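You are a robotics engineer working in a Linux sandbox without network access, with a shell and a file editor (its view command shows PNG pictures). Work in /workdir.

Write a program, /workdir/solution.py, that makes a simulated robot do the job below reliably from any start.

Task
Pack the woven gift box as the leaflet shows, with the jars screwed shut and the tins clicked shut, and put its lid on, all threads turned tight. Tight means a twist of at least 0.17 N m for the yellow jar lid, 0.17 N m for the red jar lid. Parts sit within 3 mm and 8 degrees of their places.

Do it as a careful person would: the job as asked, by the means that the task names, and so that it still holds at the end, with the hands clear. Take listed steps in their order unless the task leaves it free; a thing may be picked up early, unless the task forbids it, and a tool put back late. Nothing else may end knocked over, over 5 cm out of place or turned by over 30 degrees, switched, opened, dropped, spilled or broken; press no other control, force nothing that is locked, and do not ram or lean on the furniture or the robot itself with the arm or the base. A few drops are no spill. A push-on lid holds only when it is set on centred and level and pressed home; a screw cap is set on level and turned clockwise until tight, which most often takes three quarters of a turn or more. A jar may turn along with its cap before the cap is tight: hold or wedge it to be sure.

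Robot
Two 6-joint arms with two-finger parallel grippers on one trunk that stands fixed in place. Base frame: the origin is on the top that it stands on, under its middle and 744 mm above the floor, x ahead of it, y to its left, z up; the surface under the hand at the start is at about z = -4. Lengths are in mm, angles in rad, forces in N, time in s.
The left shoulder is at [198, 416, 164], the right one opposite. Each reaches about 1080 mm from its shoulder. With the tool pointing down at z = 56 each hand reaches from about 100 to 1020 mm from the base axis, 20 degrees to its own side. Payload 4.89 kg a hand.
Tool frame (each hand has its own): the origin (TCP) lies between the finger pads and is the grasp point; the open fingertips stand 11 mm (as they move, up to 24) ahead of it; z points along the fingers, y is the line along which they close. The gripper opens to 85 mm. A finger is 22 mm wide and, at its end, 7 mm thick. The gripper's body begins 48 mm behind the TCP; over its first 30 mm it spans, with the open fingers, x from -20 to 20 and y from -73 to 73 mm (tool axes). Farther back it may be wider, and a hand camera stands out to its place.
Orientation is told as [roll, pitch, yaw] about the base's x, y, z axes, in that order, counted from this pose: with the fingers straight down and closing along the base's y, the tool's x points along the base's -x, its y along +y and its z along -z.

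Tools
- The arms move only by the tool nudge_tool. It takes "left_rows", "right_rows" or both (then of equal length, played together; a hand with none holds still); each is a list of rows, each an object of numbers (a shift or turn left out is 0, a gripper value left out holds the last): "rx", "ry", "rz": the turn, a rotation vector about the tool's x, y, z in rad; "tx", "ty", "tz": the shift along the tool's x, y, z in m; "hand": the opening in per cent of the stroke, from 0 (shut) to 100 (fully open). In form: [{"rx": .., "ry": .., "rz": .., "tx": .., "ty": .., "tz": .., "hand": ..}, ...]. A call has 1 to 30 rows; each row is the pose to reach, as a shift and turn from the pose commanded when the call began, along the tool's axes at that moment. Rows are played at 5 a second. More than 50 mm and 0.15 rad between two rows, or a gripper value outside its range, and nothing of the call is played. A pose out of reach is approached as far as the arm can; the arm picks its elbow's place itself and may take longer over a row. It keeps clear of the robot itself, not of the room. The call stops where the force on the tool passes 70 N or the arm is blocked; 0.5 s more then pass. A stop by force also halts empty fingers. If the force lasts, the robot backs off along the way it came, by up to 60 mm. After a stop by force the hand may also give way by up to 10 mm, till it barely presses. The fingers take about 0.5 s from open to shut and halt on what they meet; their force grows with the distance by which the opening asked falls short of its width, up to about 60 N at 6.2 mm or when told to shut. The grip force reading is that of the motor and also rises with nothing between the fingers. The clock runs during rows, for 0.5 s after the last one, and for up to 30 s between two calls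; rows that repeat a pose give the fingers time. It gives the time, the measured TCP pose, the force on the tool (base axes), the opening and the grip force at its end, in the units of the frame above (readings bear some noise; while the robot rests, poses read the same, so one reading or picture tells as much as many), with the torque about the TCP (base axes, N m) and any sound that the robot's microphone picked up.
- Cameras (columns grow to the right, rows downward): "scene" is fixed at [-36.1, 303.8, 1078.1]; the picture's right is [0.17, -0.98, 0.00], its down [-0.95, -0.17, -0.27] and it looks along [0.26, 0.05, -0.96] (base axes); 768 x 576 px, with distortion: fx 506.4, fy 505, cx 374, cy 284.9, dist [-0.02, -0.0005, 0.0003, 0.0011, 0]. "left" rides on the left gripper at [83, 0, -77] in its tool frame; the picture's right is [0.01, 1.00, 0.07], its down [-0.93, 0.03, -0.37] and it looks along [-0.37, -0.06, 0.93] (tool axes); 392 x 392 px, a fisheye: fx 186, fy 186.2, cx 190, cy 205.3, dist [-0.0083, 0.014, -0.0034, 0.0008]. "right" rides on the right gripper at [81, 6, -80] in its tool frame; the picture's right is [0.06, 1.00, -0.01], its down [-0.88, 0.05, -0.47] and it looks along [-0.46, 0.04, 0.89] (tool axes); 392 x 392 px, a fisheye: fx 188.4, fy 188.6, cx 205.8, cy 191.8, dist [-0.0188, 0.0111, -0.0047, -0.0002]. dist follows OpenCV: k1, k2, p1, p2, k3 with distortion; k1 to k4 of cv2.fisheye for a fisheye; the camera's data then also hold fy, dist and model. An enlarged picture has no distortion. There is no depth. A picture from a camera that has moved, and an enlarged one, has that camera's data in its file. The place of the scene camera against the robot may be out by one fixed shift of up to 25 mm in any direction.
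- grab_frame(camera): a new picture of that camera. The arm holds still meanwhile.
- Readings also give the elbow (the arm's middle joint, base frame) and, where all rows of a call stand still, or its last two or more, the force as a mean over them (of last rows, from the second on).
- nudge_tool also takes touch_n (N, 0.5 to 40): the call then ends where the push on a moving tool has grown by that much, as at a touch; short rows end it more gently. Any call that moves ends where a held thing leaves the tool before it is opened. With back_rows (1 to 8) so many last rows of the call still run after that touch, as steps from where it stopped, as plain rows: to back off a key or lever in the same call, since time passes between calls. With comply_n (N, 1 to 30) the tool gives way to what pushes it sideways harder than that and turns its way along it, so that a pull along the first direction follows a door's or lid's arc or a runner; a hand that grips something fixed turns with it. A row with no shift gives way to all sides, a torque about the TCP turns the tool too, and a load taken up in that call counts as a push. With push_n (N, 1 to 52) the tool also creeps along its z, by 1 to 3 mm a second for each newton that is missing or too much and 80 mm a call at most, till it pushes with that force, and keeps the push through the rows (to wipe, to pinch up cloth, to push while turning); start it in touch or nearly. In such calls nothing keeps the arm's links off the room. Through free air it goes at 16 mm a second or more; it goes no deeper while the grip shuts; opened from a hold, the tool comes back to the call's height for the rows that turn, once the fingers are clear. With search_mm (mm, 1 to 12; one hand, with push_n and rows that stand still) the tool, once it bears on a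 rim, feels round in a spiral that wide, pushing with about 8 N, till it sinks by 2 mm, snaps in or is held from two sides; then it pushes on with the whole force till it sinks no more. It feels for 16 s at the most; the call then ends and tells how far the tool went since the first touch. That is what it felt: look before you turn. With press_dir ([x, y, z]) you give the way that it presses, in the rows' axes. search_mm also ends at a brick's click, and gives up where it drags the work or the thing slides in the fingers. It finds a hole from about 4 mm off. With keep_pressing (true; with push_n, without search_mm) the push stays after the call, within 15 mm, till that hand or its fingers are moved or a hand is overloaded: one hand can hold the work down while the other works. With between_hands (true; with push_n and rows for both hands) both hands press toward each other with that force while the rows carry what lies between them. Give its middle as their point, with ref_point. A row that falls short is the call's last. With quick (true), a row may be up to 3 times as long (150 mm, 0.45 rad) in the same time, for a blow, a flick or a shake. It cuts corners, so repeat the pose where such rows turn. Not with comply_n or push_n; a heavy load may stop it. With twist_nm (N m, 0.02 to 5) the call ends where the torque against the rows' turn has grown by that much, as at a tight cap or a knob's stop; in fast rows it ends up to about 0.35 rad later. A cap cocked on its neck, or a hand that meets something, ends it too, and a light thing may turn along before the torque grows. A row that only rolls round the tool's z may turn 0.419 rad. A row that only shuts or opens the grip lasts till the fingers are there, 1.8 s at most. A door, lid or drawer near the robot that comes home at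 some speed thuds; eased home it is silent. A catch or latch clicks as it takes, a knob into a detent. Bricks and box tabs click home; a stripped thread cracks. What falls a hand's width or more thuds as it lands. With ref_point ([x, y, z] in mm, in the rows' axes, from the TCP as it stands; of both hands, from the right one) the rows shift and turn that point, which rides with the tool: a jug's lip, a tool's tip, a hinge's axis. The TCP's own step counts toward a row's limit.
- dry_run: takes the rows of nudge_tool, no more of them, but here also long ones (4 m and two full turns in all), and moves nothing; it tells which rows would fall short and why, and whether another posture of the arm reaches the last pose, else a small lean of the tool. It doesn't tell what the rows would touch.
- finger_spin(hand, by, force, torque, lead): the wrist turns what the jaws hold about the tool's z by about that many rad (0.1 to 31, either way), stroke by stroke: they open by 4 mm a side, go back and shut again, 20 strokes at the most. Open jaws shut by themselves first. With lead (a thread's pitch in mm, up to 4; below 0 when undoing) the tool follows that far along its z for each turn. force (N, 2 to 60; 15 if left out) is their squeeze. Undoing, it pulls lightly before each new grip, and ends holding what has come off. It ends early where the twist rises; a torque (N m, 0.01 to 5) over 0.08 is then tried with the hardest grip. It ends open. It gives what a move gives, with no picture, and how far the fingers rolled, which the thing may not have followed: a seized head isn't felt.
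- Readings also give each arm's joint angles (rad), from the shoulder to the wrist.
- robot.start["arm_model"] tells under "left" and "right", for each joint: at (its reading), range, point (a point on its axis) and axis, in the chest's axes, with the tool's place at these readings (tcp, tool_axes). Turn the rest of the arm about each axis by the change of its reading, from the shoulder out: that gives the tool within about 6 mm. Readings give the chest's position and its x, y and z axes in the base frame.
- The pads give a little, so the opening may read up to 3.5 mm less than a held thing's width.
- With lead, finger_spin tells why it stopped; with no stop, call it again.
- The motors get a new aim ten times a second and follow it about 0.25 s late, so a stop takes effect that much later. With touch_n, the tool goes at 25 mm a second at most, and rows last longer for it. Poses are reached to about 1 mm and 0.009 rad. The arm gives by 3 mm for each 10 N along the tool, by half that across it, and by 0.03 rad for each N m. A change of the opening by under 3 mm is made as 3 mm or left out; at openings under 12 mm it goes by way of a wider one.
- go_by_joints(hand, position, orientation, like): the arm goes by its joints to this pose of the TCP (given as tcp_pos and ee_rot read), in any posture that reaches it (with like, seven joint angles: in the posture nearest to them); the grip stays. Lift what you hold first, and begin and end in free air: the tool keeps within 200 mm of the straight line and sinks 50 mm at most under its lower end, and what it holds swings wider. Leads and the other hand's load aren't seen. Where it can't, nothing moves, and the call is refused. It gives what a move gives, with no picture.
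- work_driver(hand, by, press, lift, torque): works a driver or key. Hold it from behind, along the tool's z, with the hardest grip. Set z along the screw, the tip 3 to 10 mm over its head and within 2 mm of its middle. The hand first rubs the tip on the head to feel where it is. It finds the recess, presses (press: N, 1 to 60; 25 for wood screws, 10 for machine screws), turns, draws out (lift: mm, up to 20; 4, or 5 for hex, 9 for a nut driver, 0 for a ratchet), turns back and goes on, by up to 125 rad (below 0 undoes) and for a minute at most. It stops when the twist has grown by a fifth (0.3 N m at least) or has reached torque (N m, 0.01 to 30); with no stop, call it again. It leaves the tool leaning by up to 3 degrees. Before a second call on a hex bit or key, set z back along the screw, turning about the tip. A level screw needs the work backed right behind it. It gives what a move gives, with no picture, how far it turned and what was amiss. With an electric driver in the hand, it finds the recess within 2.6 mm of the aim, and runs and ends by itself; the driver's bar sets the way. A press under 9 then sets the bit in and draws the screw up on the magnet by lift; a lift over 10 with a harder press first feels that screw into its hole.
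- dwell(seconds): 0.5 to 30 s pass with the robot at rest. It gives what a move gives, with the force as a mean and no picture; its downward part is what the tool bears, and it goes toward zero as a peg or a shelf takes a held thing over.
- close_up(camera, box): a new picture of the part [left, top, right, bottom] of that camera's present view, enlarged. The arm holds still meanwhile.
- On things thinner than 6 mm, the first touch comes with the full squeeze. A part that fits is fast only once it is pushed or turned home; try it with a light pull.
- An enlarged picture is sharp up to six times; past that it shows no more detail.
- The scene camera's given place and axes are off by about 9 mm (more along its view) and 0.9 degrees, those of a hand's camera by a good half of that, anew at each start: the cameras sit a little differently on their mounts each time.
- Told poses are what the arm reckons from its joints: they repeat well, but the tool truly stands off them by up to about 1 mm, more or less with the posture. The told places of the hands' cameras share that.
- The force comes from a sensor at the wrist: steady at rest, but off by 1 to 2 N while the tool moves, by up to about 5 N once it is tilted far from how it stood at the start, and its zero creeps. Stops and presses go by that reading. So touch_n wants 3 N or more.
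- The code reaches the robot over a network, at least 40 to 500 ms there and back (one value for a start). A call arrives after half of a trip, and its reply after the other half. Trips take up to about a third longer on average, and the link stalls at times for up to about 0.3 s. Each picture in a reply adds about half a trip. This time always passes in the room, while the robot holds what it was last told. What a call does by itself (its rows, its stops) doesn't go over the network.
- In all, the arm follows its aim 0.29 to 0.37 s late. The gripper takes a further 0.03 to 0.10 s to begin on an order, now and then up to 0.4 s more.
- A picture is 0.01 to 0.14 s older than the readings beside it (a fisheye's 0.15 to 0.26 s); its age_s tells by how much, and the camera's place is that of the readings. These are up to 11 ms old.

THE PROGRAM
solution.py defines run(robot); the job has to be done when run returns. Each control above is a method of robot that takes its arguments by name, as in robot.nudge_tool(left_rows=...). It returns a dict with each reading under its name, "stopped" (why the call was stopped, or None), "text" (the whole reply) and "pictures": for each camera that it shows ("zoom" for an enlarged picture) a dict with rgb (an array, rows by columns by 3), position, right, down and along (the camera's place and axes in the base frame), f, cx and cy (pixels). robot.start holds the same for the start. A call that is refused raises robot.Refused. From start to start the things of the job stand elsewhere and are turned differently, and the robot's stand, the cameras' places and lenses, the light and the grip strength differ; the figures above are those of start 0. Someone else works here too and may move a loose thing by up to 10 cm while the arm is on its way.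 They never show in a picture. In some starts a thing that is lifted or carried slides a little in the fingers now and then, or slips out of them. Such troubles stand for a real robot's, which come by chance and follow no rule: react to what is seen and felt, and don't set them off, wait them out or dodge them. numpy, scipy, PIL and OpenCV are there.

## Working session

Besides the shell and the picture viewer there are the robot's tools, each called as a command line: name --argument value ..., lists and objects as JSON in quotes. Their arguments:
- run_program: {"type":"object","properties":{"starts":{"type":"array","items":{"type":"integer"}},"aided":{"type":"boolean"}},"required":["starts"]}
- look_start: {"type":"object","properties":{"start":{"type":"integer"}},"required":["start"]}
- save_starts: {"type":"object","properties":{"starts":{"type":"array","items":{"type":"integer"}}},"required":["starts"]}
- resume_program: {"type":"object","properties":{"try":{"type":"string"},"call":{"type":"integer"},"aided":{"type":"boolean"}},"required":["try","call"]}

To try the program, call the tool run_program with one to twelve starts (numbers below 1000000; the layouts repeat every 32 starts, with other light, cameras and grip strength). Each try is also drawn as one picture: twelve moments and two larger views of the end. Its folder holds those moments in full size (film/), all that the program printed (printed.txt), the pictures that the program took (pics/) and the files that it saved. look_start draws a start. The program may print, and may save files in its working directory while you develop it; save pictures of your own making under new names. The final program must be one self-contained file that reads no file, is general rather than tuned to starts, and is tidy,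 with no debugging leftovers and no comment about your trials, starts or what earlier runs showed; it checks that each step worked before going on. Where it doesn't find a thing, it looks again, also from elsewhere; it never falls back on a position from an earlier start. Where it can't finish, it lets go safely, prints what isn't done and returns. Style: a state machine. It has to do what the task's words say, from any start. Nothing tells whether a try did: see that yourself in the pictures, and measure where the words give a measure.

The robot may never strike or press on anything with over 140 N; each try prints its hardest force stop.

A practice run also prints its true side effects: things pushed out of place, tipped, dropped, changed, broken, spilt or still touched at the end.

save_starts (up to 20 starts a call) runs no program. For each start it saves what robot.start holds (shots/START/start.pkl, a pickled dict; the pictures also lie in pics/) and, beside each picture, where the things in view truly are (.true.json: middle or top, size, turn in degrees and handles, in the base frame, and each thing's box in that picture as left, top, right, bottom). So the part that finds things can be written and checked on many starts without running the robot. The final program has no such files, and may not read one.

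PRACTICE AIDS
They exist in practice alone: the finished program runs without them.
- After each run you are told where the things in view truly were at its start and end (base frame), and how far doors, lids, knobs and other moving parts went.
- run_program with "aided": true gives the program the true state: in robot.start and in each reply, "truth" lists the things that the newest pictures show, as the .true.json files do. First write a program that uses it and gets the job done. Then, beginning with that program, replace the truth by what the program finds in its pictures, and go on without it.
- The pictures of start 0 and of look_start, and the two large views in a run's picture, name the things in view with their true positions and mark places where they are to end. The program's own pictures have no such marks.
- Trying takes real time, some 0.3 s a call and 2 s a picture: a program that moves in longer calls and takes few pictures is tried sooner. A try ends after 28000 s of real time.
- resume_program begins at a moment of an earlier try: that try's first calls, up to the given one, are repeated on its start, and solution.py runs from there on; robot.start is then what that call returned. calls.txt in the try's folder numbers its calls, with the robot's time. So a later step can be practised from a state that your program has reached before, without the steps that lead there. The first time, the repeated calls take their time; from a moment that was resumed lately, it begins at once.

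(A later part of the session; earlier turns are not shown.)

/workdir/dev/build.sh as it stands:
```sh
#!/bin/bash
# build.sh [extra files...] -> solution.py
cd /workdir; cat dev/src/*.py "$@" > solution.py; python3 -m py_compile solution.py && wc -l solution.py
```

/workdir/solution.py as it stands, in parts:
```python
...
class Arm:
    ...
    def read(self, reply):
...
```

```bash
cd /workdir && cat dev/src/85_hold.py dev/src/90_packer.py
```

```text
# ---------------------------------------------------------------- working with a held thing

SEATED = 2.5                  # a thing that touches down within this of its height is home
DIP = 4.2                     # by which a divider's first corner goes ahead of its middle
CAP_SINKS = 4.0               # a centred cap goes at least this far over its neck before it touches
SNUG, TIGHT, TIGHT_ENOUGH = 0.09, 0.26, 0.2       # twists in N m


class Hold:
    """A thing in a hand, how it sits there, and what the hand can do with it."""

    def __init__(self, bench, grasp, thing):
        self.bench, self.rig, self.grasp, self.arm = bench, bench.rig, grasp, grasp.arm
        self.thing = bench.held = thing
        self.origin = thing.pose
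        self.first_grip = Pose(self.arm.pose.to_local(thing.pose.pos) * [1, 0, 1], grasp.local.rot.T)
        self.set_grip(self.first_grip)
        self.first_shift = None
        self.misses = 0

    @property
    def pose(self):
        return self.arm.pose @ self.grip

    @property
    def firm(self):
        """Whether the fingers press on something as wide as the thing."""
        width = self.grasp.width
        return max(width - 4, 1.0) < self.arm.opening < width + 1.8 and self.arm.squeeze > 3

    def tool_for(self, pose):
        return pose @ self.grip.inverse()

    def height_over(self, pose):
        return self.pose.pos[2] - pose.pos[2]

    def seen_shift(self):
        """How far the thing is seen to sit off its first place in the fingers; None if it is not seen."""
        thing, tool = self.thing, self.arm.pose
        thing.pose = tool @ self.first_grip
        pictures, screens = [self.bench.photo(self.arm, thing, 10)], self.bench.screens(thing)
        shifts = lattice(6 * tool.rot[:, 0], 10 * tool.rot[:, 2], 0.6) + 3 * tool.rot[:, 2]
        pose = search_edges(pictures, thing.shape.edges, thing.pose, thing.scale, shifts, [0 * UP],
                            0.5, screens)
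        fit = fit_edges(pictures, thing.shape.edges, pose, thing.scale,
                        freedoms((1, 1, 2), axes=tool.rot), screens=screens)
        if fit.support < LEAST_SUPPORT:
            return None
        return (fit.pose.pos - thing.pose.pos) @ tool.rot * [1, 0, 1]

    def check_grip(self):
        """Feels whether the thing is still held; a lid has to sit true, so it is also looked at."""
        if not self.firm:
            raise Slipped(f"the fingers do not hold the {self.thing.name}")
        if self.thing.shape not in LIDS or self.grasp.local.lean > 0.1:
            return
        shift = self.seen_shift()
        if self.first_shift is None:
            self.first_shift = np.zeros(3) if shift is None or norm(shift) > 2.5 else shift
        elif shift is None:
            raise Askew(f"the {self.thing.name} does not sit right in the fingers")
        else:
            slide = shift - self.first_shift
            self.set_grip(self.first_grip.shifted(slide * (np.abs(slide) > 1.3)))

    def set_grip(self, grip):
        self.grip = grip
        self.arm.load = placed_balls(self.thing.shape.balls() * self.thing.scale, *grip)

    def raise_to(self, z):
        """Lifts the thing's foot to this height, gently at first."""
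        start = self.arm.aim
        rise = z - (start @ self.grip).pos[2]
        if rise > 0:
            self.rig.move(self.arm, start.shifted(rise * UP), step=15)

    def hover(self, target, z):
        """Brings the thing over its target, with its foot at this height."""
        self.bench.go(self.arm, self.tool_for(target.at_height(z)), then=[self.tool_for(target)], rest=3)

    def lower(self, target, force=4.0, step=3.0):
        """Goes down until the thing touches; returns how far over the target that is."""
        self.rig.move(self.arm, self.tool_for(target).at_height(self.arm.aim.pos[2]))
        if not self.rig.feel(self.arm, self.tool_for(target.shifted(-7 * UP)), force, step):
            raise Setback(f"there is nothing under the {self.thing.name}")
        return self.height_over(target)

    def put_down(self, target):
        """Sets the thing on the table. If nothing touches there, the fingers are as near to it."""
        self.hover(target, target.pos[2] + 30)
        self.rig.feel(self.arm, self.tool_for(target.shifted(-3 * UP)), 4)
        if self.height_over(target) > 22:
            self.arm.barred.append(self.tool_for(target))
            raise Setback(f"the {self.thing.name} met something over the table")

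    def press(self, *forces):
        """Pushes the thing down with these forces in turn, and eases off."""
        self.rig.bear(self.arm, self.arm.pose, forces)
        self.rig.ease_off(self.arm)

    def slot_in(self, target):
        """Dips one corner of a divider into the box, leads it to the wall, and levels it.

        The other corner first touches the rim, which tells how deep the divider sits in the fingers.
        """
        rig, arm, axes = self.rig, self.arm, self.tool_for(target).rot
        tilt = DIP / (self.thing.shape.half[0] * self.thing.scale)
        leeway = 1.5 * self.misses

        def pose(along, up, angle):
            place = target.pos + along * axes[:, 0] + (up + (RIM - FLOOR) * self.thing.scale) * UP
            return self.tool_for(Pose(place, turn(-angle * axes[:, 1]) @ target.rot))

        rig.move(arm, pose(-4 - leeway, 16, tilt))
        if not rig.feel(arm, pose(-4 - leeway, -DIP - 7, tilt), 3, 1.5):
            raise Setback("the divider did not touch the box's rim")
        self.set_grip(self.grip.shifted((arm.pose.pos[2] - pose(0, -DIP, tilt).pos[2]) * UP))
        rig.move(arm, pose(-4 - leeway, 0, tilt), step=2)
        rig.move(arm, pose(1.2 + leeway, 0, tilt), step=2)
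        if rig.feel(arm, pose(0.4 + leeway, -7, 0), 4, 1.5):
            raise Setback("the divider's end met the box")
        return self.lower(target.shifted((0.4 + leeway) * axes[:, 0]), 6)

    def set_on_neck(self, target):
        """Sets a cap over its neck; where it lands on the rim, tries a little to each side."""
        on_rim = self.thing.host.summit[2] - target.pos[2]
        for shift in [np.zeros(3)] + [1.3 * heading(angle) for angle in np.arange(5) * 0.8 * np.pi]:
            if self.lower(target.shifted(shift), step=1.5) < on_rim - CAP_SINKS:
                return
            self.rig.move(self.arm, self.arm.aim.shifted(3 * UP))
        raise Setback(f"the {self.thing.name} does not go over its neck")

    def run_down(self):
        """Turns a cap onto its thread, as far as the wrist goes or until it is snug."""
        room = self.rig.wrist_room(self.arm, self.arm.aim, -1, self.bench.packing())
        self.rig.twist(self.arm, (12, 12), SNUG, room, 0.14)

    def let_go(self):
        """Opens only a little, so that the thing stays put, and draws the fingers off it."""
        self.thing.pose = self.pose.at_rest()
        self.bench.held, self.arm.load = None, NO_LOAD
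        self.rig.grip(self.arm, max(self.arm.opening, self.grasp.width, 9) + RELEASE_GAP)
        self.rig.move(self.arm, self.arm.aim.ahead(-self.grasp.depth - 25), step=8)


def take(bench, grasp, thing):
    """Looks at a thing from two places, and closes the fingers on it."""
    rig, arm, yaw = bench.rig, grasp.arm, grasp.tool(thing.pose).yaw
    height = max(thing.summit[2] + 140 + 0.8 * thing.shape.half[0], bench.table + 215)

    def approach():
        bench.go(arm, grasp.before(thing.pose), then=[grasp.tool(thing.pose)], rest=3)

    rig.grip(arm, grasp.width + grasp.gap)
    if grasp.local.lean > 0.1:
        bench.inspect(arm, [thing], yaw, height)
        approach()
    else:
        bench.view(arm, thing.summit, at_height(thing.summit, height), yaw)
        pictures = [bench.photo(arm, thing)]
        bench.measure(pictures, thing)
        approach()
        bench.measure(pictures + [bench.photo(arm, thing)], thing, doubt=4)
    tool, squeeze = grasp.tool(thing.pose), thing.shape.squeeze + 0.4 * min(len(thing.failed) - 1, 3)
    rig.move(arm, tool.ahead(-grasp.depth - 6), step=10)
    if rig.feel(arm, tool, 6, 4):
        raise Setback(f"the fingers met something at the {thing.name}")
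    rig.grip(arm, max(grasp.width - squeeze, 0))
    return Hold(bench, grasp, thing)


# ---------------------------------------------------------------- fastening a lid that has been set on

def touch_lid(bench, arm, vessel, wind_back=0.0):
    """Sets both fingertips on a lid, near its edge: so they push without relying on their grip."""
    rig, opening = bench.rig, vessel.width - 12

    def tool(yaw):
        return Pose.down(vessel.summit + tip_ahead(opening) * UP, yaw)

    yaws = vessel.shape.turns()
    yaw = yaws[rig.strain(arm, [tool(yaw) for yaw in yaws], ignore=bench.packing()).argmin()]
    yaw += min(rig.wrist_room(arm, tool(yaw), 1, bench.packing()), wind_back)
    bench.inspect(arm, [vessel], yaw, vessel.summit[2] + 150)
    bench.go(arm, tool(yaw).shifted(25 * UP), then=[tool(yaw)], opening=opening, rest=2)
    if not rig.feel(arm, tool(yaw).shifted(-4 * UP), 4):
        raise Setback(f"the fingertips missed the lid of the {vessel.name}")


def tighten(bench, arm, jar):
    """Turns a cap tight while the push on it wedges the jar against the box's floor."""
    rig = bench.rig
    touch_lid(bench, arm, jar, wind_back=1.5)
    room = min(rig.wrist_room(arm, arm.aim, -1, bench.packing()), 3.0)
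    felt = rig.twist(arm, (18, 36, 52, 52), TIGHT, room, 0.06)
    if felt < TIGHT_ENOUGH:
        raise Setback(f"the lid of the {jar.name} still turns at {felt:.2f} N m")


def click_shut(bench, arm, tin):
    """Presses a push-on lid harder and harder until it has snapped."""
    rig = bench.rig
    touch_lid(bench, arm, tin)
    line = arm.pose
    for force in (15, 26, 36, 45, 52, 52):
        rig.bear(arm, line, [force])
        if rig.heard("snap", "click") and force > 20:
            break
    rig.ease_off(arm)
    if not rig.heard("snap", "click"):
        raise Setback(f"the lid of the {tin.name} did not click")


# ---------------------------------------------------------------- the job

def plan_steps(things, cells):
    """Gives each part its place, and lists the parts in the leaflet's order."""
    steps = []

    def add(name, host, position, yaw=0.0):
        things[name].host, things[name].seat = things[host], Pose.upright(position, yaw)
        steps.append(things[name])

    add("long divider", "box", FLOOR * UP)
    add("first short divider", "box", [-CELL[0] / 2, 0, FLOOR], np.pi / 2)
    add("second short divider", "box", [CELL[0] / 2, 0, FLOOR], np.pi / 2)
    vessels = {"yellow": "yellow jar", "red": "red jar", "green": "green tin", "blue": "blue tin"}
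    for colour, name in vessels.items():
        add(name, "box", at_height(CELL * cells[colour], FLOOR))
    for colour, name in vessels.items():
        add(colour + " lid", name, (SHUT_JAR.height - JAR_LID.height) * UP)
    for colour in ("purple", "white"):
        add(colour + " carton", "box", at_height(CELL * cells[colour], FLOOR))
    add("woven lid", "box", LEDGE * UP)
    return steps


class State(Enum):
    SURVEY = auto()
    CHOOSE = auto()
    SEARCH = auto()
    CALIBRATE = auto()
    READ_LEAFLET = auto()
    GRASP = auto()
    CARRY = auto()
    SET_DOWN = auto()
    SLOT_IN = auto()
    SET_LID_ON = auto()
    FASTEN = auto()
    PUT_ASIDE = auto()
    CHECK = auto()
    RECOVER = auto()
    FINISH = auto()
    END = auto()


CENTRED, CENTRED_ENOUGH, ALIGNED = 1.7, 2.5, np.radians(4)
MOST_SETBACKS = 14            # for each thing


class Packer:
    """The state machine. Each state is a method of its name that returns the next state."""

    def __init__(self, robot):
        self.rig = Rig(robot)
        self.bench = Bench(self.rig)
        self.arm = self.rig.arms[0]
        self.steps = []
        self.thing = self.grasp_plan = self.hold = self.target = self.sought = self.setback = None
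        self.aside = self.reviewed = False
        self.unchecked = []
        self.setbacks, self.searches, self.corrections = Counter(), Counter(), Counter()

    def run(self):
        state = State.SURVEY
        while state is not State.END:
            try:
                state = getattr(self, state.name.lower())()
            except Setback as setback:
                print(f"{state.name}: {setback}")
                self.setback = setback
                self.setbacks[self.thing] += 1
                state = State.RECOVER if self.setbacks[self.thing] <= MOST_SETBACKS else State.FINISH

    def survey(self):
        bench = self.bench
        for arm in self.rig.arms:
            self.rig.unfold(arm)
        pictures = bench.survey(20.0 * (self.setbacks[None] % 3))
        for thing in bench.things.values():
            if thing not in bench.dividers:
                bench.find(pictures, thing)
        return State.CHOOSE

    def choose(self):
        """Decides from what is known what has to be done next."""
        bench = self.bench
        if not bench.ground:
            return State.SURVEY
        for thing in (bench.box, bench.leaflet):
            if not thing.pose:
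                return self.seek(thing)
        if not bench.calibrated:
            self.arm = min(self.rig.arms, key=lambda arm: abs(arm.polar(Pose.down(bench.box.pose.pos, 0))[1] - 500))
            return State.CALIBRATE
        if not self.steps:
            return State.READ_LEAFLET
        if self.hold:
            return State.PUT_ASIDE if self.aside else State.CARRY
        if self.unchecked:
            return State.CHECK
        self.thing = next((thing for thing in self.steps if not thing.packed), None)
        if not self.thing:
            return State.FINISH
        if self.thing.merged:
            return State.FASTEN
        if not self.thing.pose:
            return self.seek(self.thing)
        if self.thing.shape is WOVEN_LID and not self.reviewed:
            self.reviewed = True
            self.unchecked = [thing for thing in bench.contents() if thing not in bench.dividers]
            return State.CHECK
        self.grasp_plan, self.aside = choose_grasp(bench, self.thing, self.arm)
        self.arm = self.grasp_plan.arm
        return State.GRASP if self.aside or self.arm in bench.calibrated else State.CALIBRATE

    def seek(self, thing):
        self.sought = thing
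        return State.SEARCH

    def search(self):
        thing = self.sought
        self.searches[thing] += 1
        if not self.bench.search(self.arm, thing, self.searches[thing] - 1):
            raise Missing(thing)
        if thing.host and not thing.near_place:
            thing.packed = False
            self.unchecked = [other for other in self.unchecked if other is not thing]
            self.aside = True
        return State.CHOOSE

    def calibrate(self):
        self.bench.sweep(self.arm)
        return State.CHOOSE

    def read_leaflet(self):
        """The box is packed as the leaflet shows it to someone who faces both."""
        box, leaflet = self.bench.box, self.bench.leaflet
        self.arm = sorted(self.rig.arms, key=lambda arm: norm(arm.base - leaflet.pose.pos))[self.setbacks[None] % 2]
        cells = self.bench.read_leaflet(self.arm)
        if box.pose.rot[:, 0] @ leaflet.pose.rot[:, 0] < 0:
            box.pose = box.pose.turned(np.pi)
        self.steps = plan_steps(self.bench.things, cells)
        self.arm = self.bench.calibrated[0]
        return State.CHOOSE

    def grasp(self):
        thing = self.thing
        thing.failed.append((self.arm, self.grasp_plan.tool(thing.pose)))
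        self.hold = take(self.bench, self.grasp_plan, thing)
        self.hold.check_grip()
        thing.failed.clear()
        self.searches.clear()
        if thing.host is self.bench.box and thing.near_place and self.bench.measured_by is self.arm:
            if thing not in self.bench.dividers and abs(thing.misplacement()[1]) < SEATED:
                turns = [thing.place.turned(angle) for angle in thing.shape.turns()]
                self.target = min(turns, key=lambda pose: abs(wrap(pose.bearing - thing.pose.bearing)))
                self.hold.raise_to(self.target.pos[2] + 3)
                return State.SET_DOWN
        return State.CHOOSE

    def clearance(self):
        """The height at which a thing's foot passes over the box and what is in it."""
        return max(thing.summit[2] for thing in self.bench.packing()) + 16

    def carry(self):
        bench, hold, thing = self.bench, self.hold, self.thing
        hold.raise_to(self.clearance())
        tool = hold.tool_for(easiest_turn(bench, hold.grasp, thing, thing.place)[1])
        if thing.shape is JAR_LID:
            tool = tool.turned(self.rig.wrist_room(self.arm, tool, 1, bench.packing()))
        lens = hold.grip.pos[2] - bench.cameras[self.arm].mount.pos[2]
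        height = max(self.clearance() + lens + 10, thing.host.summit[2] + 110 + thing.host.shape.half[0])
        bench.inspect(self.arm, [thing.host], tool.yaw, height, 60.0 * (thing.shape is WOVEN_LID))
        spin = (tool @ hold.grip).bearing - thing.place.bearing
        self.target = thing.place.turned(spin - (thing.shape.period and wrap(spin, thing.shape.period)))
        hold.hover(self.target, self.clearance())
        hold.check_grip()
        if thing in bench.dividers:
            return State.SLOT_IN
        return State.SET_DOWN if thing.host is bench.box else State.SET_LID_ON

    def settle(self, height, entry):
        """Presses home what has entered its seat, and lets go of it."""
        if height < entry:
            self.hold.press(12)
        if SEATED < self.hold.height_over(self.target) < entry:
            self.hold.press(15, 30)
        if self.hold.height_over(self.target) > SEATED:
            raise Setback(f"the {self.thing.name} stopped {height:.0f} mm short of its place")
        return self.release()

    def slot_in(self):
        return self.settle(self.hold.slot_in(self.target), 18)

    def set_down(self):
        height = self.hold.lower(self.target)
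        if self.thing.shape is WOVEN_LID:
            return self.settle(height, 11)
        if height > 15:
            raise Setback(f"the {self.thing.name} stopped {height:.0f} mm short of its place")
        return self.release()

    def set_lid_on(self):
        """Starts a lid on its vessel; from then on the two are one thing."""
        hold, lid, vessel = self.hold, self.thing, self.thing.host
        self.rig.sounds.clear()
        hold.set_on_neck(self.target)
        if lid.shape is JAR_LID:
            hold.run_down()
        else:
            hold.press(10)
        vessel.pose = vessel.pose._replace(pos=at_height(hold.pose.pos, vessel.pose.pos[2]))
        vessel.shape, vessel.tint = SHUT_JAR if lid.shape is JAR_LID else SHUT_TIN, lid.tint
        self.let_go()
        return State.FASTEN

    def fasten(self):
        lid, vessel = self.thing, self.thing.host
        (tighten if lid.shape is JAR_LID else click_shut)(self.bench, self.arm, vessel)
        lid.packed, self.unchecked = True, [vessel]
        self.rig.move(self.arm, self.arm.aim.shifted(35 * UP), step=8)
        return State.CHECK

    def release(self):
        self.unchecked = [self.thing]
        self.reviewed &= self.thing.shape is WOVEN_LID
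        self.let_go()
        return State.CHECK

    def let_go(self):
        hold, self.hold = self.hold, None
        if hold:
            hold.let_go()

    def put_aside(self):
        """Sets the held thing on the table, to be taken anew; a divider goes back where it stood."""
        hold, thing = self.hold, self.thing
        hold.raise_to(self.clearance())
        hold.put_down(hold.origin if thing.shape in DIVIDERS
                      else resting_place(self.bench, hold.grasp, thing, hold.origin))
        self.let_go()
        return State.CHOOSE

    def check(self):
        """Looks whether what was set down stands in its place."""
        bench, things = self.bench, self.unchecked
        covered = things[0].shape is WOVEN_LID
        bench.inspect(self.arm, things if covered else [bench.box] + things, self.arm.pose.yaw,
                      bench.table + (320 if covered else 260))
        for thing in things:
            sideways, upward, yaw = thing.misplacement()
            limit = CENTRED if self.corrections[thing] < 2 and thing.shape.half[0] < 30 else CENTRED_ENOUGH
            thing.packed = sideways < limit + 3 * covered and abs(upward) < SEATED and yaw < ALIGNED
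            self.corrections[thing] += not thing.packed
        self.unchecked = []
        return State.CHOOSE if max(self.corrections.values()) < 8 else State.FINISH

    def recover(self):
        """Gets the hand out of trouble after a setback."""
        rig, arm, hold, setback = self.rig, self.arm, self.hold, self.setback
        if hold and (isinstance(setback, Slipped) or not hold.firm):
            self.let_go()
            self.thing.pose = hold.origin._replace(pos=at_height(self.thing.pose.pos, hold.origin.pos[2]))
        elif hold:
            hold.misses += not isinstance(setback, Missing)
            self.aside |= hold.misses > 2 or isinstance(setback, Askew)
            hold.raise_to(self.clearance())
        elif arm.pose.pos[2] < self.bench.table + 125:
            rig.move(arm, arm.aim.ahead(-40), step=10)
        if isinstance(setback, Missing):
            if setback.thing.pose:
                setback.thing.refuted.append(setback.thing.pose.pos)
            return self.seek(setback.thing)
        return State.CHOOSE

    def finish(self):
        """Lets go of whatever is still held, takes the hands clear and tells what is not done."""
        actions = [self.put_aside, self.set_down_here] + [partial(self.bench.park, arm) for arm in (
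            self.arm, self.rig.other(self.arm))]
        for action in actions[0 if self.hold else 2:]:
            try:
                action()
            except Setback as setback:
                print(f"FINISH: {setback}")
        left = [thing.name for thing in self.steps if not thing.packed] if self.steps else ["everything"]
        print("Not done: " + ", ".join(left) + "." if left else "The box is packed and its lid is on.")
        return State.END

    def set_down_here(self):
        if self.hold:
            self.rig.feel(self.arm, self.hold.tool_for(self.hold.pose.at_height(self.bench.table - 3)), 4)
            self.let_go()


def run(robot):
    Packer(robot).run()
```

```bash
cd /workdir && cat dev/exp/h.py dev/exp/e8.py dev/sum.sh dev/lg.sh dev/ed.py
```

```text
import sys,pickle,time,os,traceback
np.set_printoptions(linewidth=200,suppress=True,precision=1,floatmode='fixed')
META=[]; MEAS=[]; LAST={'tag':'','clock':0,'truth':[]}; TRUTH={}; NC=[0]
TN={'box':'woven gift box','yellow jar':'yellow turmeric jar','red jar':'red ginger jar','green tin':'green fingerroot tin','blue tin':'blue galangal tin','yellow lid':'yellow jar lid','red lid':'red jar lid','green lid':'green tin lid','blue lid':'blue tin lid','purple carton':'purple tea carton','white carton':'white tea carton','first short divider':'short divider','second short divider':'short divider'}
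def note_truth(T):
    LAST['truth']=T; shorts=[t for t in T if t['name']=='short divider']
    for t in T:
        if t['name']!='short divider':
            o=TRUTH.get(t['name']); h=LAST.get('packer') and LAST['packer'].thing
            if o and 'centre' in t and t['name']!='leaflet' and t['name']!='rhizome' and norm(np.subtract(o['centre'],t['centre']))>6 and t['name'] not in LAST.get('touched',()): print('  MOVED',t['name'],o['centre'],t['centre'],t.get('tilt'))
            TRUTH[t['name']]=t
    if len(shorts)==2: TRUTH['short divider 1'],TRUTH['short divider 2']=shorts
def true_of(thing):
    L=[t for t in LAST['truth'] if t['name']==TN.get(thing.name,thing.name) and 'centre' in t]
    return min(L,key=lambda t:norm(t['centre']-thing.pose.pos)) if L else None
_call=Rig.call
def call(self,control,**a):
    r=_call(self,control,**a); NC[0]+=1
    if 'truth' in r and r.get('pictures'): note_truth(r['truth'])
    LAST['r']=r; LAST['clock']=r.get('clock') or LAST.get('clock')
    if r.get('stopped') or a.get('push_n',0)>=12 or 'heard' in r:
        arm=self.arms['right_rows' in a]
        print('    #',NC[0],' '.join('%s=%s'%(k,v) for k,v in a.items() if 'rows' not in k),(r.get('stopped') or '').split(';')[0].replace('the force on the tool changed by as much as was asked','touch').replace('stopped in ',''),r.get('heard',''),arm.pose.pos,'yaw %.2f'%arm.pose.yaw,'lean',(arm.pose.rot[:2,2]*1000).astype(int),'F',arm.force.round().astype(int),'T',arm.torque[2],'w',arm.opening)
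    return r
Rig.call=call
_picture=Camera.picture
def picture(self,data,of_load=False):
    p=_picture(self,data,of_load); arm=self.arm; p.index=len(META)
    META.append(dict({k:v for k,v in data.items() if k!='rgb'},balls=p.robot_balls.astype('f4'),tag=LAST['tag'],hand=arm.side,tcp=tuple(arm.pose),opening=arm.opening,truth=LAST.get('truth'),fix=tuple(self.correction),call=NC[0])); return p
Camera.picture=picture
SHAPES={v:k for k,v in list(globals().items()) if isinstance(v,Shape)}
_fit=fit_edges
def fit_edges(*a,**k):
    LAST['fit']=f=_fit(*a,**k); return f
def record(kind,pictures,thing,**k):
    MEAS.append(dict(kind=kind,pics=[p.index for p in pictures],name=thing.name,shape=SHAPES[thing.shape],prior=tuple(thing.pose),scale=thing.scale,truth=true_of(thing),tag=LAST['tag'],**k))
def err(thing,pose):
    t=true_of(thing)
    if not t: return ''
    return 'err %s %s'%(pose.to_base(UP*thing.shape.height*thing.scale/2*(72/76 if thing.shape in(SHUT_JAR,SHUT_TIN) else 1))-t['centre'],'TILT %d'%t['tilt'] if t['tilt']>1 else '')
_measure=Bench.measure
def measure(self,pictures,thing,*a,**k):
    record('measure',pictures,thing,screens=[(tuple(b.pose),b.half,b.round) for b in self.screens(thing)]); old=thing.pose
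    try: return _measure(self,pictures,thing,*a,**k)
    finally: f=LAST['fit']; print('   m%d'%(len(MEAS)-1),thing.name,f.pose.pos,'d',f.pose.pos-old.pos,'sup %.2f %.2f'%(f.support,f.weakest),err(thing,f.pose))
Bench.measure=measure
_photo=Bench.photo
def photo(self,arm,thing,*a):
    p=_photo(self,arm,thing,*a)
    if thing is self.held:
        record('held',[p],thing); t=true_of(thing)
        if t: print('   h%d'%(len(MEAS)-1),'in hand true-assumed',(t['centre']-thing.points(UP*thing.shape.height/2))@arm.pose.rot,'tilt',t['tilt'],'w %.1f/%.1f'%(arm.opening,thing.width),arm.squeeze)
    return p
Bench.photo=photo
_cg=Hold.check_grip
def check_grip(self):
    try: _cg(self)
    finally:
        d=self.grip.pos-self.first_grip.pos
        print('   grip w %.1f/%.1f F %.0f'%(self.arm.opening,self.grasp.width,self.arm.squeeze),*(('first',self.first_shift,'sup %.2f'%LAST['fit'].support) if self.first_shift is not None else ()),'SLID %s'%d if d.any() else '')
Hold.check_grip=check_grip
_si=Hold.slot_in
def slot_in(self,t):
    try: r=_si(self,t); print('   height %.1f'%r); return r
    finally: d=(self.grip.pos-self.first_grip.pos)[2]; print('   felt dz %.1f'%d,'SLID' if abs(d)>3 else '')
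Hold.slot_in=slot_in
_find=Bench.candidates
def candidates(self,pictures,thing,*a):
    r=_find(self,pictures,thing,*a); print('   find',thing.name,[round(float(c[0]),2) for c in r[:3]],*((r[0][1].pose.pos,err(r[0][1],r[0][1].pose)) if r else ())); return r
Bench.candidates=candidates
class Dumper(pickle.Pickler):
    def persistent_id(self,o):
        if isinstance(o,Shape): return ('g',SHAPES[o])
        if isinstance(o,type) and globals().get(o.__name__) is o and o.__module__==__name__: return ('g',o.__name__)
        if o is LAST['packer'].rig.robot or o is LAST['packer'].bench.overview or isinstance(o,Setback) or type(o).__name__=='method': return ('n',)
DUMPED=[]
def dump(packer):
    m=str(packer.setback)
    if m not in DUMPED and len(DUMPED)<8:
        try: Dumper(open('state%d.pkl'%len(DUMPED),'wb')).dump(packer)
        except Exception as e: print('dump failed',e)
        DUMPED.append(m)
def wrap_state(name):
    f=getattr(Packer,name)
    def g(self):
        LAST['packer']=self; LAST['tag']=name; things=list(self.unchecked)
        if self.hold: LAST['touched']=[TN.get(self.thing.name,self.thing.name)]
        if name not in('choose','recover'): print(name.upper(),self.thing and self.thing.name,self.arm.side,'#',NC[0],'t',LAST['clock'],*('yaw %.1f lean %.1f'%(self.grasp_plan.tool(self.thing.pose).yaw,self.grasp_plan.local.lean),np.round(self.grasp_plan[3:],1).tolist(),self.aside) if name=='grasp' else ())
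        if name=='recover': dump(self)
        r=f(self)
        if name=='check': print('   =>',[(t.name,np.round(t.misplacement(),2).tolist(),bool(t.packed)) for t in things])
        if name=='read_leaflet': print('   =>',[(t.name,np.sign(t.seat.pos[:2]).astype(int).tolist()) for t in self.steps if t.shape in(JAR,TIN,CARTON)])
        if name=='calibrate': b=self.bench; t=TRUTH.get('woven gift box'); print('   => scale %.3f table %.1f sup %.2f %.2f'%(b.box.scale,b.table,LAST['fit'].support,LAST['fit'].weakest),t and (round(t['size'][0]/188.2,3),t['foot_top_z']),err(b.box,b.box.pose))
        return r
    setattr(Packer,name,g)
for _s in State:
    if _s is not State.END: wrap_state(_s.name.lower())
_run=globals().get('run')
def run(robot):
    sys.stdout=open('log.txt','w',buffering=1); t0=time.time(); note_truth(robot.start.get('truth',[]))
    try: globals().get('main',_run)(robot)
    except Exception: traceback.print_exc(file=sys.stdout)
    finally: pickle.dump((META,TRUTH),open('meta.pkl','wb')); pickle.dump(MEAS,open('meas.pkl','wb')); print('real',round(time.time()-t0),'cpu',round(time.process_time()),'clock',LAST['clock'])

LAID=[]
def lay_down(p,thing,look=True):
    b,rig=p.bench,p.rig; p.thing=thing
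    opts=[easiest_grasp(b,thing,[(c+2*(a not in b.calibrated),g) for c,g in leaning(a,thing) if abs(g.local.lean-0.77)<0.03]) for a in rig.arms]
    cost,g=min(opts,key=lambda o:o[0]); print('LAY',thing.name,g and g.arm.side,cost,'#',NC[0]); LAST['tag']='lay'
    if not g: return
    arm=p.arm=g.arm; thing.failed=[0]; h=p.hold=take(b,g,thing); thing.failed=[]; h.check_grip(); h.raise_to(b.table+90)
    lean=np.sign(g.local.rot[2,0])*(np.pi/2-g.local.lean); best=(np.inf,None); rng=np.random.default_rng(NC[0])
    for spot in free_spots(b,thing)[:90:6]:
        poses=[Pose.down(spot,y,lean)@h.grip.inverse() for y in np.arange(12)*np.pi/6+rng.random()]
        poses=[q.at_height(b.table+thing.shape.half[0]*thing.scale) for q in poses]
        c=rig.strain(arm,[h.tool_for(q) for q in poses],load=NO_LOAD,opening=g.width+5)+rng.random(12)*0.3+0.5*rig.strain(arm,[h.tool_for(q).shifted(60*UP) for q in poses])
        if c.min()<best[0]: best=(c.min(),poses[c.argmin()])
    t=best[1]; print('  to',t.pos,t.rot[:,2],best[0]); assert t.lean>1.5
    h.hover(t,t.pos[2]+30); print('  height',h.lower(t)); q=h.pose; p.let_go(); shoot(p,thing)
def shoot(p,thing):
    b,arm,t=p.bench,p.arm,thing.pose
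    n=len(META); LAST['tag']='round'; b.look_round(arm,t.pos+rng.normal(size=3)*[30,30,0],b.table+280,80,5); m=len(META); LAST['tag']='lying'
    yaw=arm.pose.yaw
    for side in(-1,1):
        b.view(arm,thing.summit,at_height(thing.summit,b.table+215)+38*side*heading(yaw+np.pi/2),yaw); b.photo(arm,thing,25)
    LAID.append(dict(name=thing.name,pose=tuple(t),scale=thing.scale,round=list(range(n,m)),zooms=[m,m+1],table=b.table,truth=true_of(thing))); print('  true',true_of(thing),thing.summit)
    Dumper(open('laid%d.pkl'%(len(LAID)-1),'wb')).dump((p,LAID[-1]))
_m2=Bench.measure
Bench.measure=lambda self,pictures,thing,*a,**k: None if thing.pose.tips and BLIND else _m2(self,pictures,thing,*a,**k)
BLIND=True
def flip(p,thing):
    b=p.bench; F=Pose.tipped(thing.shape.height*thing.scale*UP,0,2); thing.pose=(thing.pose@F).at_rest(); print('FLIP',thing.name,'#',NC[0])
    g=easiest_grasp(b,thing,leaning(p.arm,thing))[1]; thing.failed=[0]; h=p.hold=take(b,g,thing); thing.failed=[]; h.check_grip(); p.put_aside()
    thing.pose=(thing.pose@F).at_rest(); shoot(p,thing)
    b.go(p.arm,Pose.down(thing.summit+47*UP,p.arm.pose.yaw),rest=3); b.photo(p.arm,thing)
def main(robot):
    p=Packer(robot); start=int(os.getcwd().split('start')[-1]) if 'start' in os.getcwd() else 0
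    names=['yellow jar','red jar','green tin','yellow lid','red lid','green lid'] if start<16 else []
    _ps=plan_steps
    def ps(things,cells): return [t for t in _ps(things,cells) if t.name in names or t.name=='long divider' and not names]
    globals()['plan_steps']=ps
    _t=tighten
    def t2(bench,arm,jar):
        _t(bench,arm,jar); rig=bench.rig
        if jar.name=='red jar':
            print('  MARGIN'); rig.bear(arm,arm.pose,(18,36,52,52))
            for k in range(10): rig.follow(arm,[arm.aim@Pose.upright([0,0,0],0.025)],rest=3,push_n=52)
            rig.bear(arm,arm.pose,(26,2,2))
    globals()['tighten']=t2
    Packer.finish=lambda self:State.END
    p.run()
    for n in ['yellow jar','red jar','green tin','blue tin','purple carton','white carton',('yellow lid','red lid')[start%2],('green lid','blue lid')[start//2%2]]:
        t=p.bench.things[n]
        if n in names or not t.pose: continue
        if n=='white carton': object.__setattr__(CARTON,'squeeze',(3.0,4.5,9.0)[start%3])
        try:
            lay_down(p,t)
            if 'lid' in n: flip(p,t)
        except Setback as e:
            print('LAY:',e)
            try: p.let_go(); p.rig.move(p.arm,p.arm.aim.ahead(-60),step=10)
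            except Setback as e: print(e)
#!/bin/bash
# sum.sh RUN [starts] : setbacks and notable lines
r=$1; shift
for d in /workdir/runs/${r}_start*; do s=${d##*start}; [ $# -gt 0 ] && [[ ! " $* " =~ " $s " ]] && continue
echo "== $s"; awk '/^[A-Z_]+ /{st=$0; sub(/ t [0-9.]+.*/,"",st)} /^[A-Z_]+:|MOVED|SLID|TILT|False\)|Traceback|Error|Not done|packed and|^real/{print (($0~/^[A-Z_]+:|SLID/)? "[" st "] ":"") $0}' $d/log.txt | sed -E 's/\] [A-Z_]+: /] /' | cut -c1-${W:-200} | awk '{k=$0; gsub(/[-0-9. ]+/,"",k); if(k==p){n++}else{if(n)print "   ...x" n; n=0; print}; p=k}END{if(n)print "   ...x" n}'; done
#!/bin/bash
# lg.sh START FROM_REGEX NLINES  (latest run of the start)
d=$(ls -d /workdir/runs/*_start$1 | tail -1); grep -m1 -A$3 -E "$2" $d/log.txt | sed -E 's/ \((right|left) hand\)//; s/the torque grew by the amount asked/TQ/; s/in hand true-assumed//; s/ +/ /g' | cut -c1-${W:-140}
import re,sys
def sub(f,a,b):
    p='/workdir/dev/src/'+f if '/' not in f else f; s=open(p).read(); assert s.count(a)==1,(f,s.count(a),a[:60]); open(p,'w').write(s.replace(a,b))
def fn(f,name,new,n=None):
    "replace a whole def (with decorators kept)"
    p='/workdir/dev/src/'+f if '/' not in f else f; L=open(p).read().split('\n'); I=[i for i,l in enumerate(L) if re.match(r'\s*def %s\('%name,l)]; assert len(I)==1 or n is not None,(name,I); i=I[n or 0]
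    ind=len(L[i])-len(L[i].lstrip()); j=i+1
    while j<len(L) and (not L[j].strip() or len(L[j])-len(L[j].lstrip())>ind): j+=1
    k=j
    while not L[j-1].strip(): j-=1
    if new.strip(): L[i:j]=new.strip('\n').split('\n')
    else: L[i:k]=[]
    open(p,'w').write('\n'.join(L))
```

```bash
cd /workdir && dev/build.sh dev/exp/h.py dev/exp/e8.py && python3 -c "import ast;ast.parse(open('solution.py').read())" && wc -l solution.py
```

```text
2407 solution.py
2407 solution.py
```

run_program --starts '[11,16]' --aided true

```text
start 11: the program ran to its end; ended at 764 s after 404 calls; force stops 0; side effects: none; picture: runs/023_start11/film.png
truly, at the start (base frame, mm): woven gift box middle [337.0, 45.0, 21.0], turned -95.0 degrees; woven lid middle [331.0, -216.0, 38.0], turned 177.0 degrees; long divider middle [511.0, 80.0, 22.0], turned 91.0 degrees; short divider middle [423.0, 89.0, 17.0], turned 95.0 degrees; short divider middle [478.0, 74.0, 22.0], turned 91.0 degrees; yellow turmeric jar middle [327.0, 183.0, 32.0], turned 121.0 degrees; red ginger jar middle [500.0, 260.0, 32.0], turned 1.0 degrees; green fingerroot tin middle [168.0, -60.0, 32.0], turned 20.0 degrees; blue galangal tin middle [147.0, 104.0, 32.0], turned -109.0 degrees; white tea carton middle [315.0, 309.0, 33.0], turned 8.0 degrees; purple tea carton middle [400.0, -105.0, 33.0], turned -12.0 degrees; yellow jar lid middle [234.0, 175.0, 4.0], turned -85.0 degrees; red jar lid middle [396.0, 237.0, 4.0], turned 43.0 degrees; green tin lid middle [554.0, 286.0, 4.0], turned 149.0 degrees; blue tin lid middle [209.0, 459.0, 4.0], turned -73.0 degrees; leaflet middle [638.0, 16.0, 134.0], turned -96.0 degrees
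truly, at the end (base frame, mm): woven gift box middle [339.0, 46.0, 21.0], turned -97.0 degrees; woven lid middle [331.0, -216.0, 38.0], turned 177.0 degrees; long divider middle [511.0, 80.0, 22.0], turned 91.0 degrees; short divider middle [423.0, 89.0, 17.0], turned 95.0 degrees; short divider middle [478.0, 74.0, 22.0], turned 91.0 degrees; yellow turmeric jar middle [317.0, 105.0, 37.0], turned 122.0 degrees; red ginger jar middle [305.0, -5.0, 37.0], turned -24.0 degrees; green fingerroot tin middle [373.0, 100.0, 37.0], turned -1.0 degrees; blue galangal tin middle [420.0, 327.0, 17.0], turned 42.0 degrees; white tea carton middle [315.0, 309.0, 33.0], turned 8.0 degrees; purple tea carton middle [400.0, -105.0, 33.0], turned -12.0 degrees; yellow jar lid middle [317.0, 105.0, 68.0], turned 141.0 degrees; red jar lid middle [305.0, -5.0, 68.0], turned 160.0 degrees; green tin lid middle [373.0, 100.0, 68.0], turned -142.0 degrees; blue tin lid middle [209.0, 459.0, 4.0], turned -73.0 degrees; slotted holder middle [478.0, 74.0, 6.0], turned -89.0 degrees

start 16: the program ran to its end; ended at 299 s after 129 calls; force stops 0; side effects: none; picture: runs/023_start16/film.png
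truly, at the start (base frame, mm): woven gift box middle [344.0, 145.0, 15.0], turned -99.0 degrees; woven lid middle [365.0, -77.0, 31.0], turned -104.0 degrees; long divider middle [512.0, 124.0, 16.0], turned 89.0 degrees; short divider middle [448.0, 125.0, 16.0], turned -92.0 degrees; short divider middle [480.0, 125.0, 16.0], turned 89.0 degrees; yellow turmeric jar middle [275.0, 314.0, 26.0], turned -136.0 degrees; red ginger jar middle [251.0, -23.0, 26.0], turned 55.0 degrees; green fingerroot tin middle [188.0, 65.0, 26.0], turned 97.0 degrees; blue galangal tin middle [527.0, 353.0, 26.0], turned -82.0 degrees; white tea carton middle [354.0, 429.0, 27.0], turned 95.0 degrees; purple tea carton middle [494.0, 469.0, 27.0], turned -149.0 degrees; yellow jar lid middle [402.0, 277.0, -1.0], turned -103.0 degrees; red jar lid middle [228.0, 392.0, -1.0], turned -1.0 degrees; green tin lid middle [420.0, 500.0, -1.0], turned -81.0 degrees; blue tin lid middle [242.0, 165.0, -1.0], turned 154.0 degrees; rhizome middle [348.0, 744.0, 3.0], turned 74.0 degrees
truly, at the end (base frame, mm): woven gift box middle [343.0, 144.0, 15.0], turned -99.0 degrees; woven lid middle [365.0, -77.0, 31.0], turned -104.0 degrees; long divider middle [343.0, 143.0, 16.0], turned 80.0 degrees; short divider middle [448.0, 125.0, 16.0], turned -91.0 degrees; short divider middle [480.0, 125.0, 16.0], turned 89.0 degrees; yellow turmeric jar middle [101.0, -82.0, 12.0], turned 81.0 degrees; red ginger jar middle [251.0, -23.0, 26.0], turned 55.0 degrees; green fingerroot tin middle [188.0, 65.0, 26.0], turned 97.0 degrees; blue galangal tin middle [527.0, 353.0, 26.0], turned -82.0 degrees; white tea carton middle [354.0, 429.0, 27.0], turned 95.0 degrees; purple tea carton middle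 [494.0, 469.0, 27.0], turned -149.0 degrees; yellow jar lid middle [402.0, 277.0, -1.0], turned -103.0 degrees; red jar lid middle [228.0, 392.0, -1.0], turned -1.0 degrees; green tin lid middle [420.0, 500.0, -1.0], turned -81.0 degrees; blue tin lid middle [242.0, 165.0, -1.0], turned 154.0 degrees; ring burr middle [193.0, -313.0, 4.0], turned -140.0 degrees
```

```bash
cd /workdir && dev/sum.sh 023; tail -22 runs/023_start16/log.txt | cut -c1-220; dev/lg.sh 11 "^SET_LID_ON" 75
```

```text
== 11
  MOVED red ginger jar [500.0, 260.0, 32.0] [437.0, 199.0, 32.0] 0
[GRASP red jar right # 96] the red jar is not where it was last seen
[FASTEN yellow lid right # 190] the lid of the yellow jar still turns at 0.03 N m
   ...x2
   => [('yellow jar', [2.97, 0.18, 0.0], False)]
[FASTEN red lid right # 298] the lid of the red jar still turns at 0.04 N m
Traceback (most recent call last):
NameError: name 'rng' is not defined. Did you mean: 'ring'?
real 980 cpu 27 clock 764.2
== 16
Traceback (most recent call last):
NameError: name 'rng' is not defined. Did you mean: 'ring'?
real 345 cpu 24 clock 298.7
   => [('long divider', [2.05, 0.61, 0.0], True)]
LAY yellow jar right 1.3360313897453162 # 113
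   m5 yellow jar [274.8 314.2  -9.6] d [ 0.3  0.1 -2.3] sup 0.85 0.78 err [-0.2  0.2 -1.9] 
   grip w 40.4/41.2 F 18 
  to [ 69.2 -74.9  13.3] [ 1.0 -0.2  0.1] 0.5236089042738028
    # 127 touch_n=4.0 row 14 (right hand): touch  [114.5 -81.0  24.2] yaw 2.91 lean [-690    6] F [ 0  0 -1] T 0.02 w 40.4
  height -1.3873264104288126
Traceback (most recent call last):
  File "solution.py", line 2346, in run
    try: globals().get('main',_run)(robot)
         ~~~~~~~~~~~~~~~~~~~~~~~~~~^^^^^^^
  File "solution.py", line 2402, in main
    lay_down(p,t)
    ~~~~~~~~^^^^^
  File "solution.py", line 2364, in lay_down
    h.hover(t,t.pos[2]+30); print('  height',h.lower(t)); q=h.pose; p.let_go(); shoot(p,thing)
                                                                                ~~~~~^^^^^^^^^
  File "solution.py", line 2367, in shoot
    n=len(META); LAST['tag']='round'; b.look_round(arm,t.pos+rng.normal(size=3)*[30,30,0],b.table+280,80,5); m=len(META); LAST['tag']='lying'
                                                             ^^^
NameError: name 'rng' is not defined. Did you mean: 'ring'?
real 345 cpu 24 clock 298.7
SET_LID_ON yellow lid right # 181 t 311.9
 # 183 touch_n=4.0 row 20: touch [315.8 103.4 92.8] yaw -2.44 lean [0 0] F [0 0 1] T 0.02 w 40.1
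 # 184 push_n=12 [315.8 103.5 92.7] yaw -2.44 lean [1 1] F [ 1 -1 12] T 0.02 w 40.1
 # 185 push_n=12 [315.7 103.4 92.7] yaw -2.44 lean [0 3] F [ 1 1 12] T 0.01 w 40.1
 # 186 push_n=12 twist_nm=0.09 [315.4 103.2 91.5] yaw 0.83 lean [2 0] F [ 0 1 12] T 0.02 w 40.1
 # 187 push_n=12 twist_nm=0.09 [315.4 103.0 90.1] yaw -2.04 lean [0 1] F [ 1 1 12] T 0.02 w 40.1
FASTEN yellow lid right # 190 t 339.4
 m22 yellow jar [315.9 102.8 2.7] d [ 0.3 -0.6 1.4] sup 0.98 0.96 err [ 0.9 -0.2 1.2] 
 # 197 touch_n=4 row 12: touch [315.9 102.8 100.5] yaw -2.41 lean [-1 -1] F [ 0 -1 2] T 0.01 w 28.9
 # 198 push_n=18 [315.9 102.9 100.0] yaw -2.41 lean [0 3] F [-1 -1 18] T 0.01 w 29.2
 # 199 push_n=36 [316.3 103.1 99.8] yaw -2.40 lean [0 2] F [-1 -1 36] T -0.01 w 27.9
 # 200 push_n=52 [316.5 103.2 99.6] yaw -2.40 lean [0 0] F [-2 0 52] T 0.01 w 27.9
 # 201 push_n=52 [316.4 103.2 99.6] yaw -2.40 lean [1 1] F [ 0 1 52] T 0.01 w 27.9
 # 202 push_n=52 twist_nm=0.26 [315.6 102.8 98.8] yaw 2.36 lean [0 0] F [-2 0 52] T 0.03 w 27.9
 # 203 push_n=52 twist_nm=0.26 [315.6 103.6 98.2] yaw 0.88 lean [-1 -1] F [ 1 0 53] T 0.03 w 27.9
FASTEN: the lid of the yellow jar still turns at 0.03 N m
 # 205 row 4: the held thing left the tool [315.9 103.4 113.7] yaw 0.89 lean [-1 -1] F [ 0 -1 0] T 0.0 w 29.2
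FASTEN yellow lid right # 206 t 384.4
 m23 yellow jar [316.9 102.9 1.2] d [ 1.0 0.1 -1.5] sup 0.96 0.94 err [ 0.9 -0.1 -0.3] 
 # 212 touch_n=4 row 12: touch [317.2 103.0 99.3] yaw -2.40 lean [2 0] F [ 0 -1 2] T 0.01 w 26.5
 # 213 push_n=18 [317.2 103.2 98.8] yaw -2.40 lean [ 0 -2] F [ 0 -1 18] T 0.01 w 26.9
 # 214 push_n=36 [317.1 103.7 98.4] yaw -2.40 lean [5 0] F [-1 -2 35] T 0.0 w 27.2
 # 215 push_n=52 [317.8 102.9 98.1] yaw -2.40 lean [-1 5] F [-1 -1 52] T 0.01 w 27.5
 # 216 push_n=52 [317.5 102.9 98.2] yaw -2.40 lean [3 6] F [ 1 1 52] T 0.01 w 27.5
 # 217 push_n=52 twist_nm=0.26 [317.5 102.8 98.2] yaw -2.40 lean [3 6] F [ 1 0 52] T 0.0 w 27.5
FASTEN: the lid of the yellow jar still turns at 0.00 N m
 # 219 row 4: the held thing left the tool [316.9 103.1 117.7] yaw -2.40 lean [0 3] F [0 0 0] T 0.0 w 29.6
FASTEN yellow lid right # 220 t 413.3
 m24 yellow jar [317.7 102.9 1.0] d [ 0.8 -0.1 -0.2] sup 0.95 0.94 err [ 0.7 -0.1 -0.6] 
 # 226 touch_n=4 row 12: touch [317.7 102.9 99.4] yaw -2.40 lean [-1 -1] F [-1 0 2] T 0.01 w 26.5
 # 227 push_n=18 [317.7 103.0 98.9] yaw -2.40 lean [2 2] F [-1 -1 18] T 0.01 w 26.9
 # 228 push_n=36 [318.0 103.0 98.5] yaw -2.40 lean [0 2] F [-2 -1 36] T 0.01 w 27.2
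 # 229 push_n=52 [318.1 103.1 98.2] yaw -2.40 lean [-1 1] F [ 0 0 52] T 0.01 w 27.5
 # 230 push_n=52 [317.8 103.4 98.2] yaw -2.40 lean [-1 -5] F [ 0 1 52] T 0.02 w 27.5
 # 231 push_n=52 twist_nm=0.26 [317.6 103.5 98.2] yaw -2.40 lean [ 0 -7] F [ 0 1 52] T 0.02 w 27.5
FASTEN: the lid of the yellow jar still turns at 0.02 N m
 # 233 row 4: the held thing left the tool [317.9 103.0 113.9] yaw -2.40 lean [ 0 -7] F [ 0 -1 0] T -0.01 w 29.6
FASTEN yellow lid right # 234 t 438.8
 m25 yellow jar [318.1 103.1 1.4] d [0.4 0.2 0.4] sup 0.95 0.94 err [ 0.1 0.1 -0.1] 
 # 240 touch_n=4 row 12: touch [318.0 103.8 99.4] yaw -2.40 lean [-4 -1] F [0 0 2] T 0.01 w 26.5
 # 241 push_n=18 [318.1 103.8 98.9] yaw -2.40 lean [1 2] F [-1 -1 18] T 0.0 w 26.9
 # 242 push_n=36 [318.1 103.8 98.5] yaw -2.40 lean [ 0 -2] F [-2 -1 35] T 0.0 w 27.2
 # 243 push_n=52 [318.6 103.6 98.2] yaw -2.40 lean [-3 2] F [-2 -1 52] T 0.01 w 27.9
 # 244 push_n=52 [318.2 104.1 98.2] yaw -2.40 lean [ 0 -2] F [ 0 -1 52] T 0.01 w 27.5
 # 245 push_n=52 twist_nm=0.26 row 9: TQ [318.5 104.3 99.0] yaw -2.83 lean [-1 0] F [-1 -1 4] T 0.0 w 26.5
CHECK yellow lid right # 246 t 463.3
 m26 box [338.5 44.9 -2.9] d [ 0.3 -0.3 -0.0] sup 0.99 0.98 err [ 0.5 -0.1 0.7] 
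 m27 yellow jar [319.0 102.3 1.2] d [ 0.3 -0.6 -0.1] sup 0.97 0.94 err [ 0.0 -0.7 -0.3] 
 => [('yellow jar', [2.97, 0.18, 0.0], False)]
GRASP yellow jar right # 252 t 467.6 yaw -0.1 lean 0.0 [10, 18] False
 m28 yellow jar [319.2 103.2 1.2] d [0.2 0.9 0.0] sup 0.98 0.98 err [ 0.2 0.2 -0.3] 
 m29 yellow jar [319.2 103.0 0.9] d [-0.0 -0.1 -0.3] sup 0.93 0.87 err [ 0.2 0.0 -0.6] 
 grip w 40.1/40.3 F 65 
SET_DOWN yellow jar right # 262 t 486.4
 # 264 touch_n=4.0 row 4: touch [316.1 103.6 88.0] yaw -0.10 lean [-2 -3] F [0 0 1] T 0.01 w 40.1
CHECK yellow jar right # 266 t 492.3
 m30 box [338.6 45.7 -2.8] d [0.2 0.7 0.1] sup 0.98 0.96 err [0.6 0.7 0.8] 
 m31 yellow jar [315.8 104.0 1.5] d [-0.2 0.0 0.3] sup 0.97 0.95 err [ 0.8 0.0 -0.1] 
 => [('yellow jar', [0.69, 0.37, 0.0], True)]
GRASP red lid right # 272 t 496.9 yaw -1.6 lean 0.0 [10, 18] False
 m32 red lid [396.8 237.0 -3.0] d [ 0.3 -0.4 0.0] sup 0.98 0.98 err [0.8 0.0 0.4] 
 m33 red lid [396.7 237.0 -3.2] d [-0.1 -0.1 -0.2] sup 0.98 0.97 err [ 0.7 -0.0 0.1] 
 h34 [ 0.0 -0.8 0.4] tilt 0 w 39.4/40.3 65.6
 grip w 39.4/40.3 F 66 first [-0.3 0.0 0.6] sup 0.98 
CARRY red lid right # 281 t 511.1
 m35 red jar [304.3 -7.7 0.7] d [-0.2 -0.6 -0.2] sup 0.94 0.90 err [ 0.3 0.3 -0.9] 
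 h36 [-0.0 -0.1 1.1] tilt 0 w 39.4/40.3 65.6
 grip w 39.4/40.3 F 66 first [-0.3 0.0 0.6] sup 0.93 
SET_LID_ON red lid right # 289 t 528.5
 # 291 touch_n=4.0 row 21: touch [304.2 -7.7 93.1] yaw -2.56 lean [-1 2] F [-1 0 1] T 0.02 w 39.4
 # 292 push_n=12 [304.3 -7.6 92.9] yaw -2.56 lean [0 2] F [-3 -1 12] T 0.0 w 39.4
 # 293 push_n=12 [304.2 -7.4 92.9] yaw -2.56 lean [2 0] F [-1 0 11] T 0.0 w 39.4
 # 294 push_n=12 twist_nm=0.09 [304.4 -7.4 91.3] yaw 0.71 lean [0 2] F [ 0 -1 12] T 0.02 w 39.4
 # 295 push_n=12 twist_nm=0.09 [304.9 -7.4 90.2] yaw -2.17 lean [0 2] F [ 0 2 11] T 0.04 w 39.4
FASTEN red lid right # 298 t 557.0
 m37 red jar [305.5 -6.8 2.8] d [0.0 0.8 2.1] sup 0.98 0.96 err [0.5 0.2 1.2] 
```

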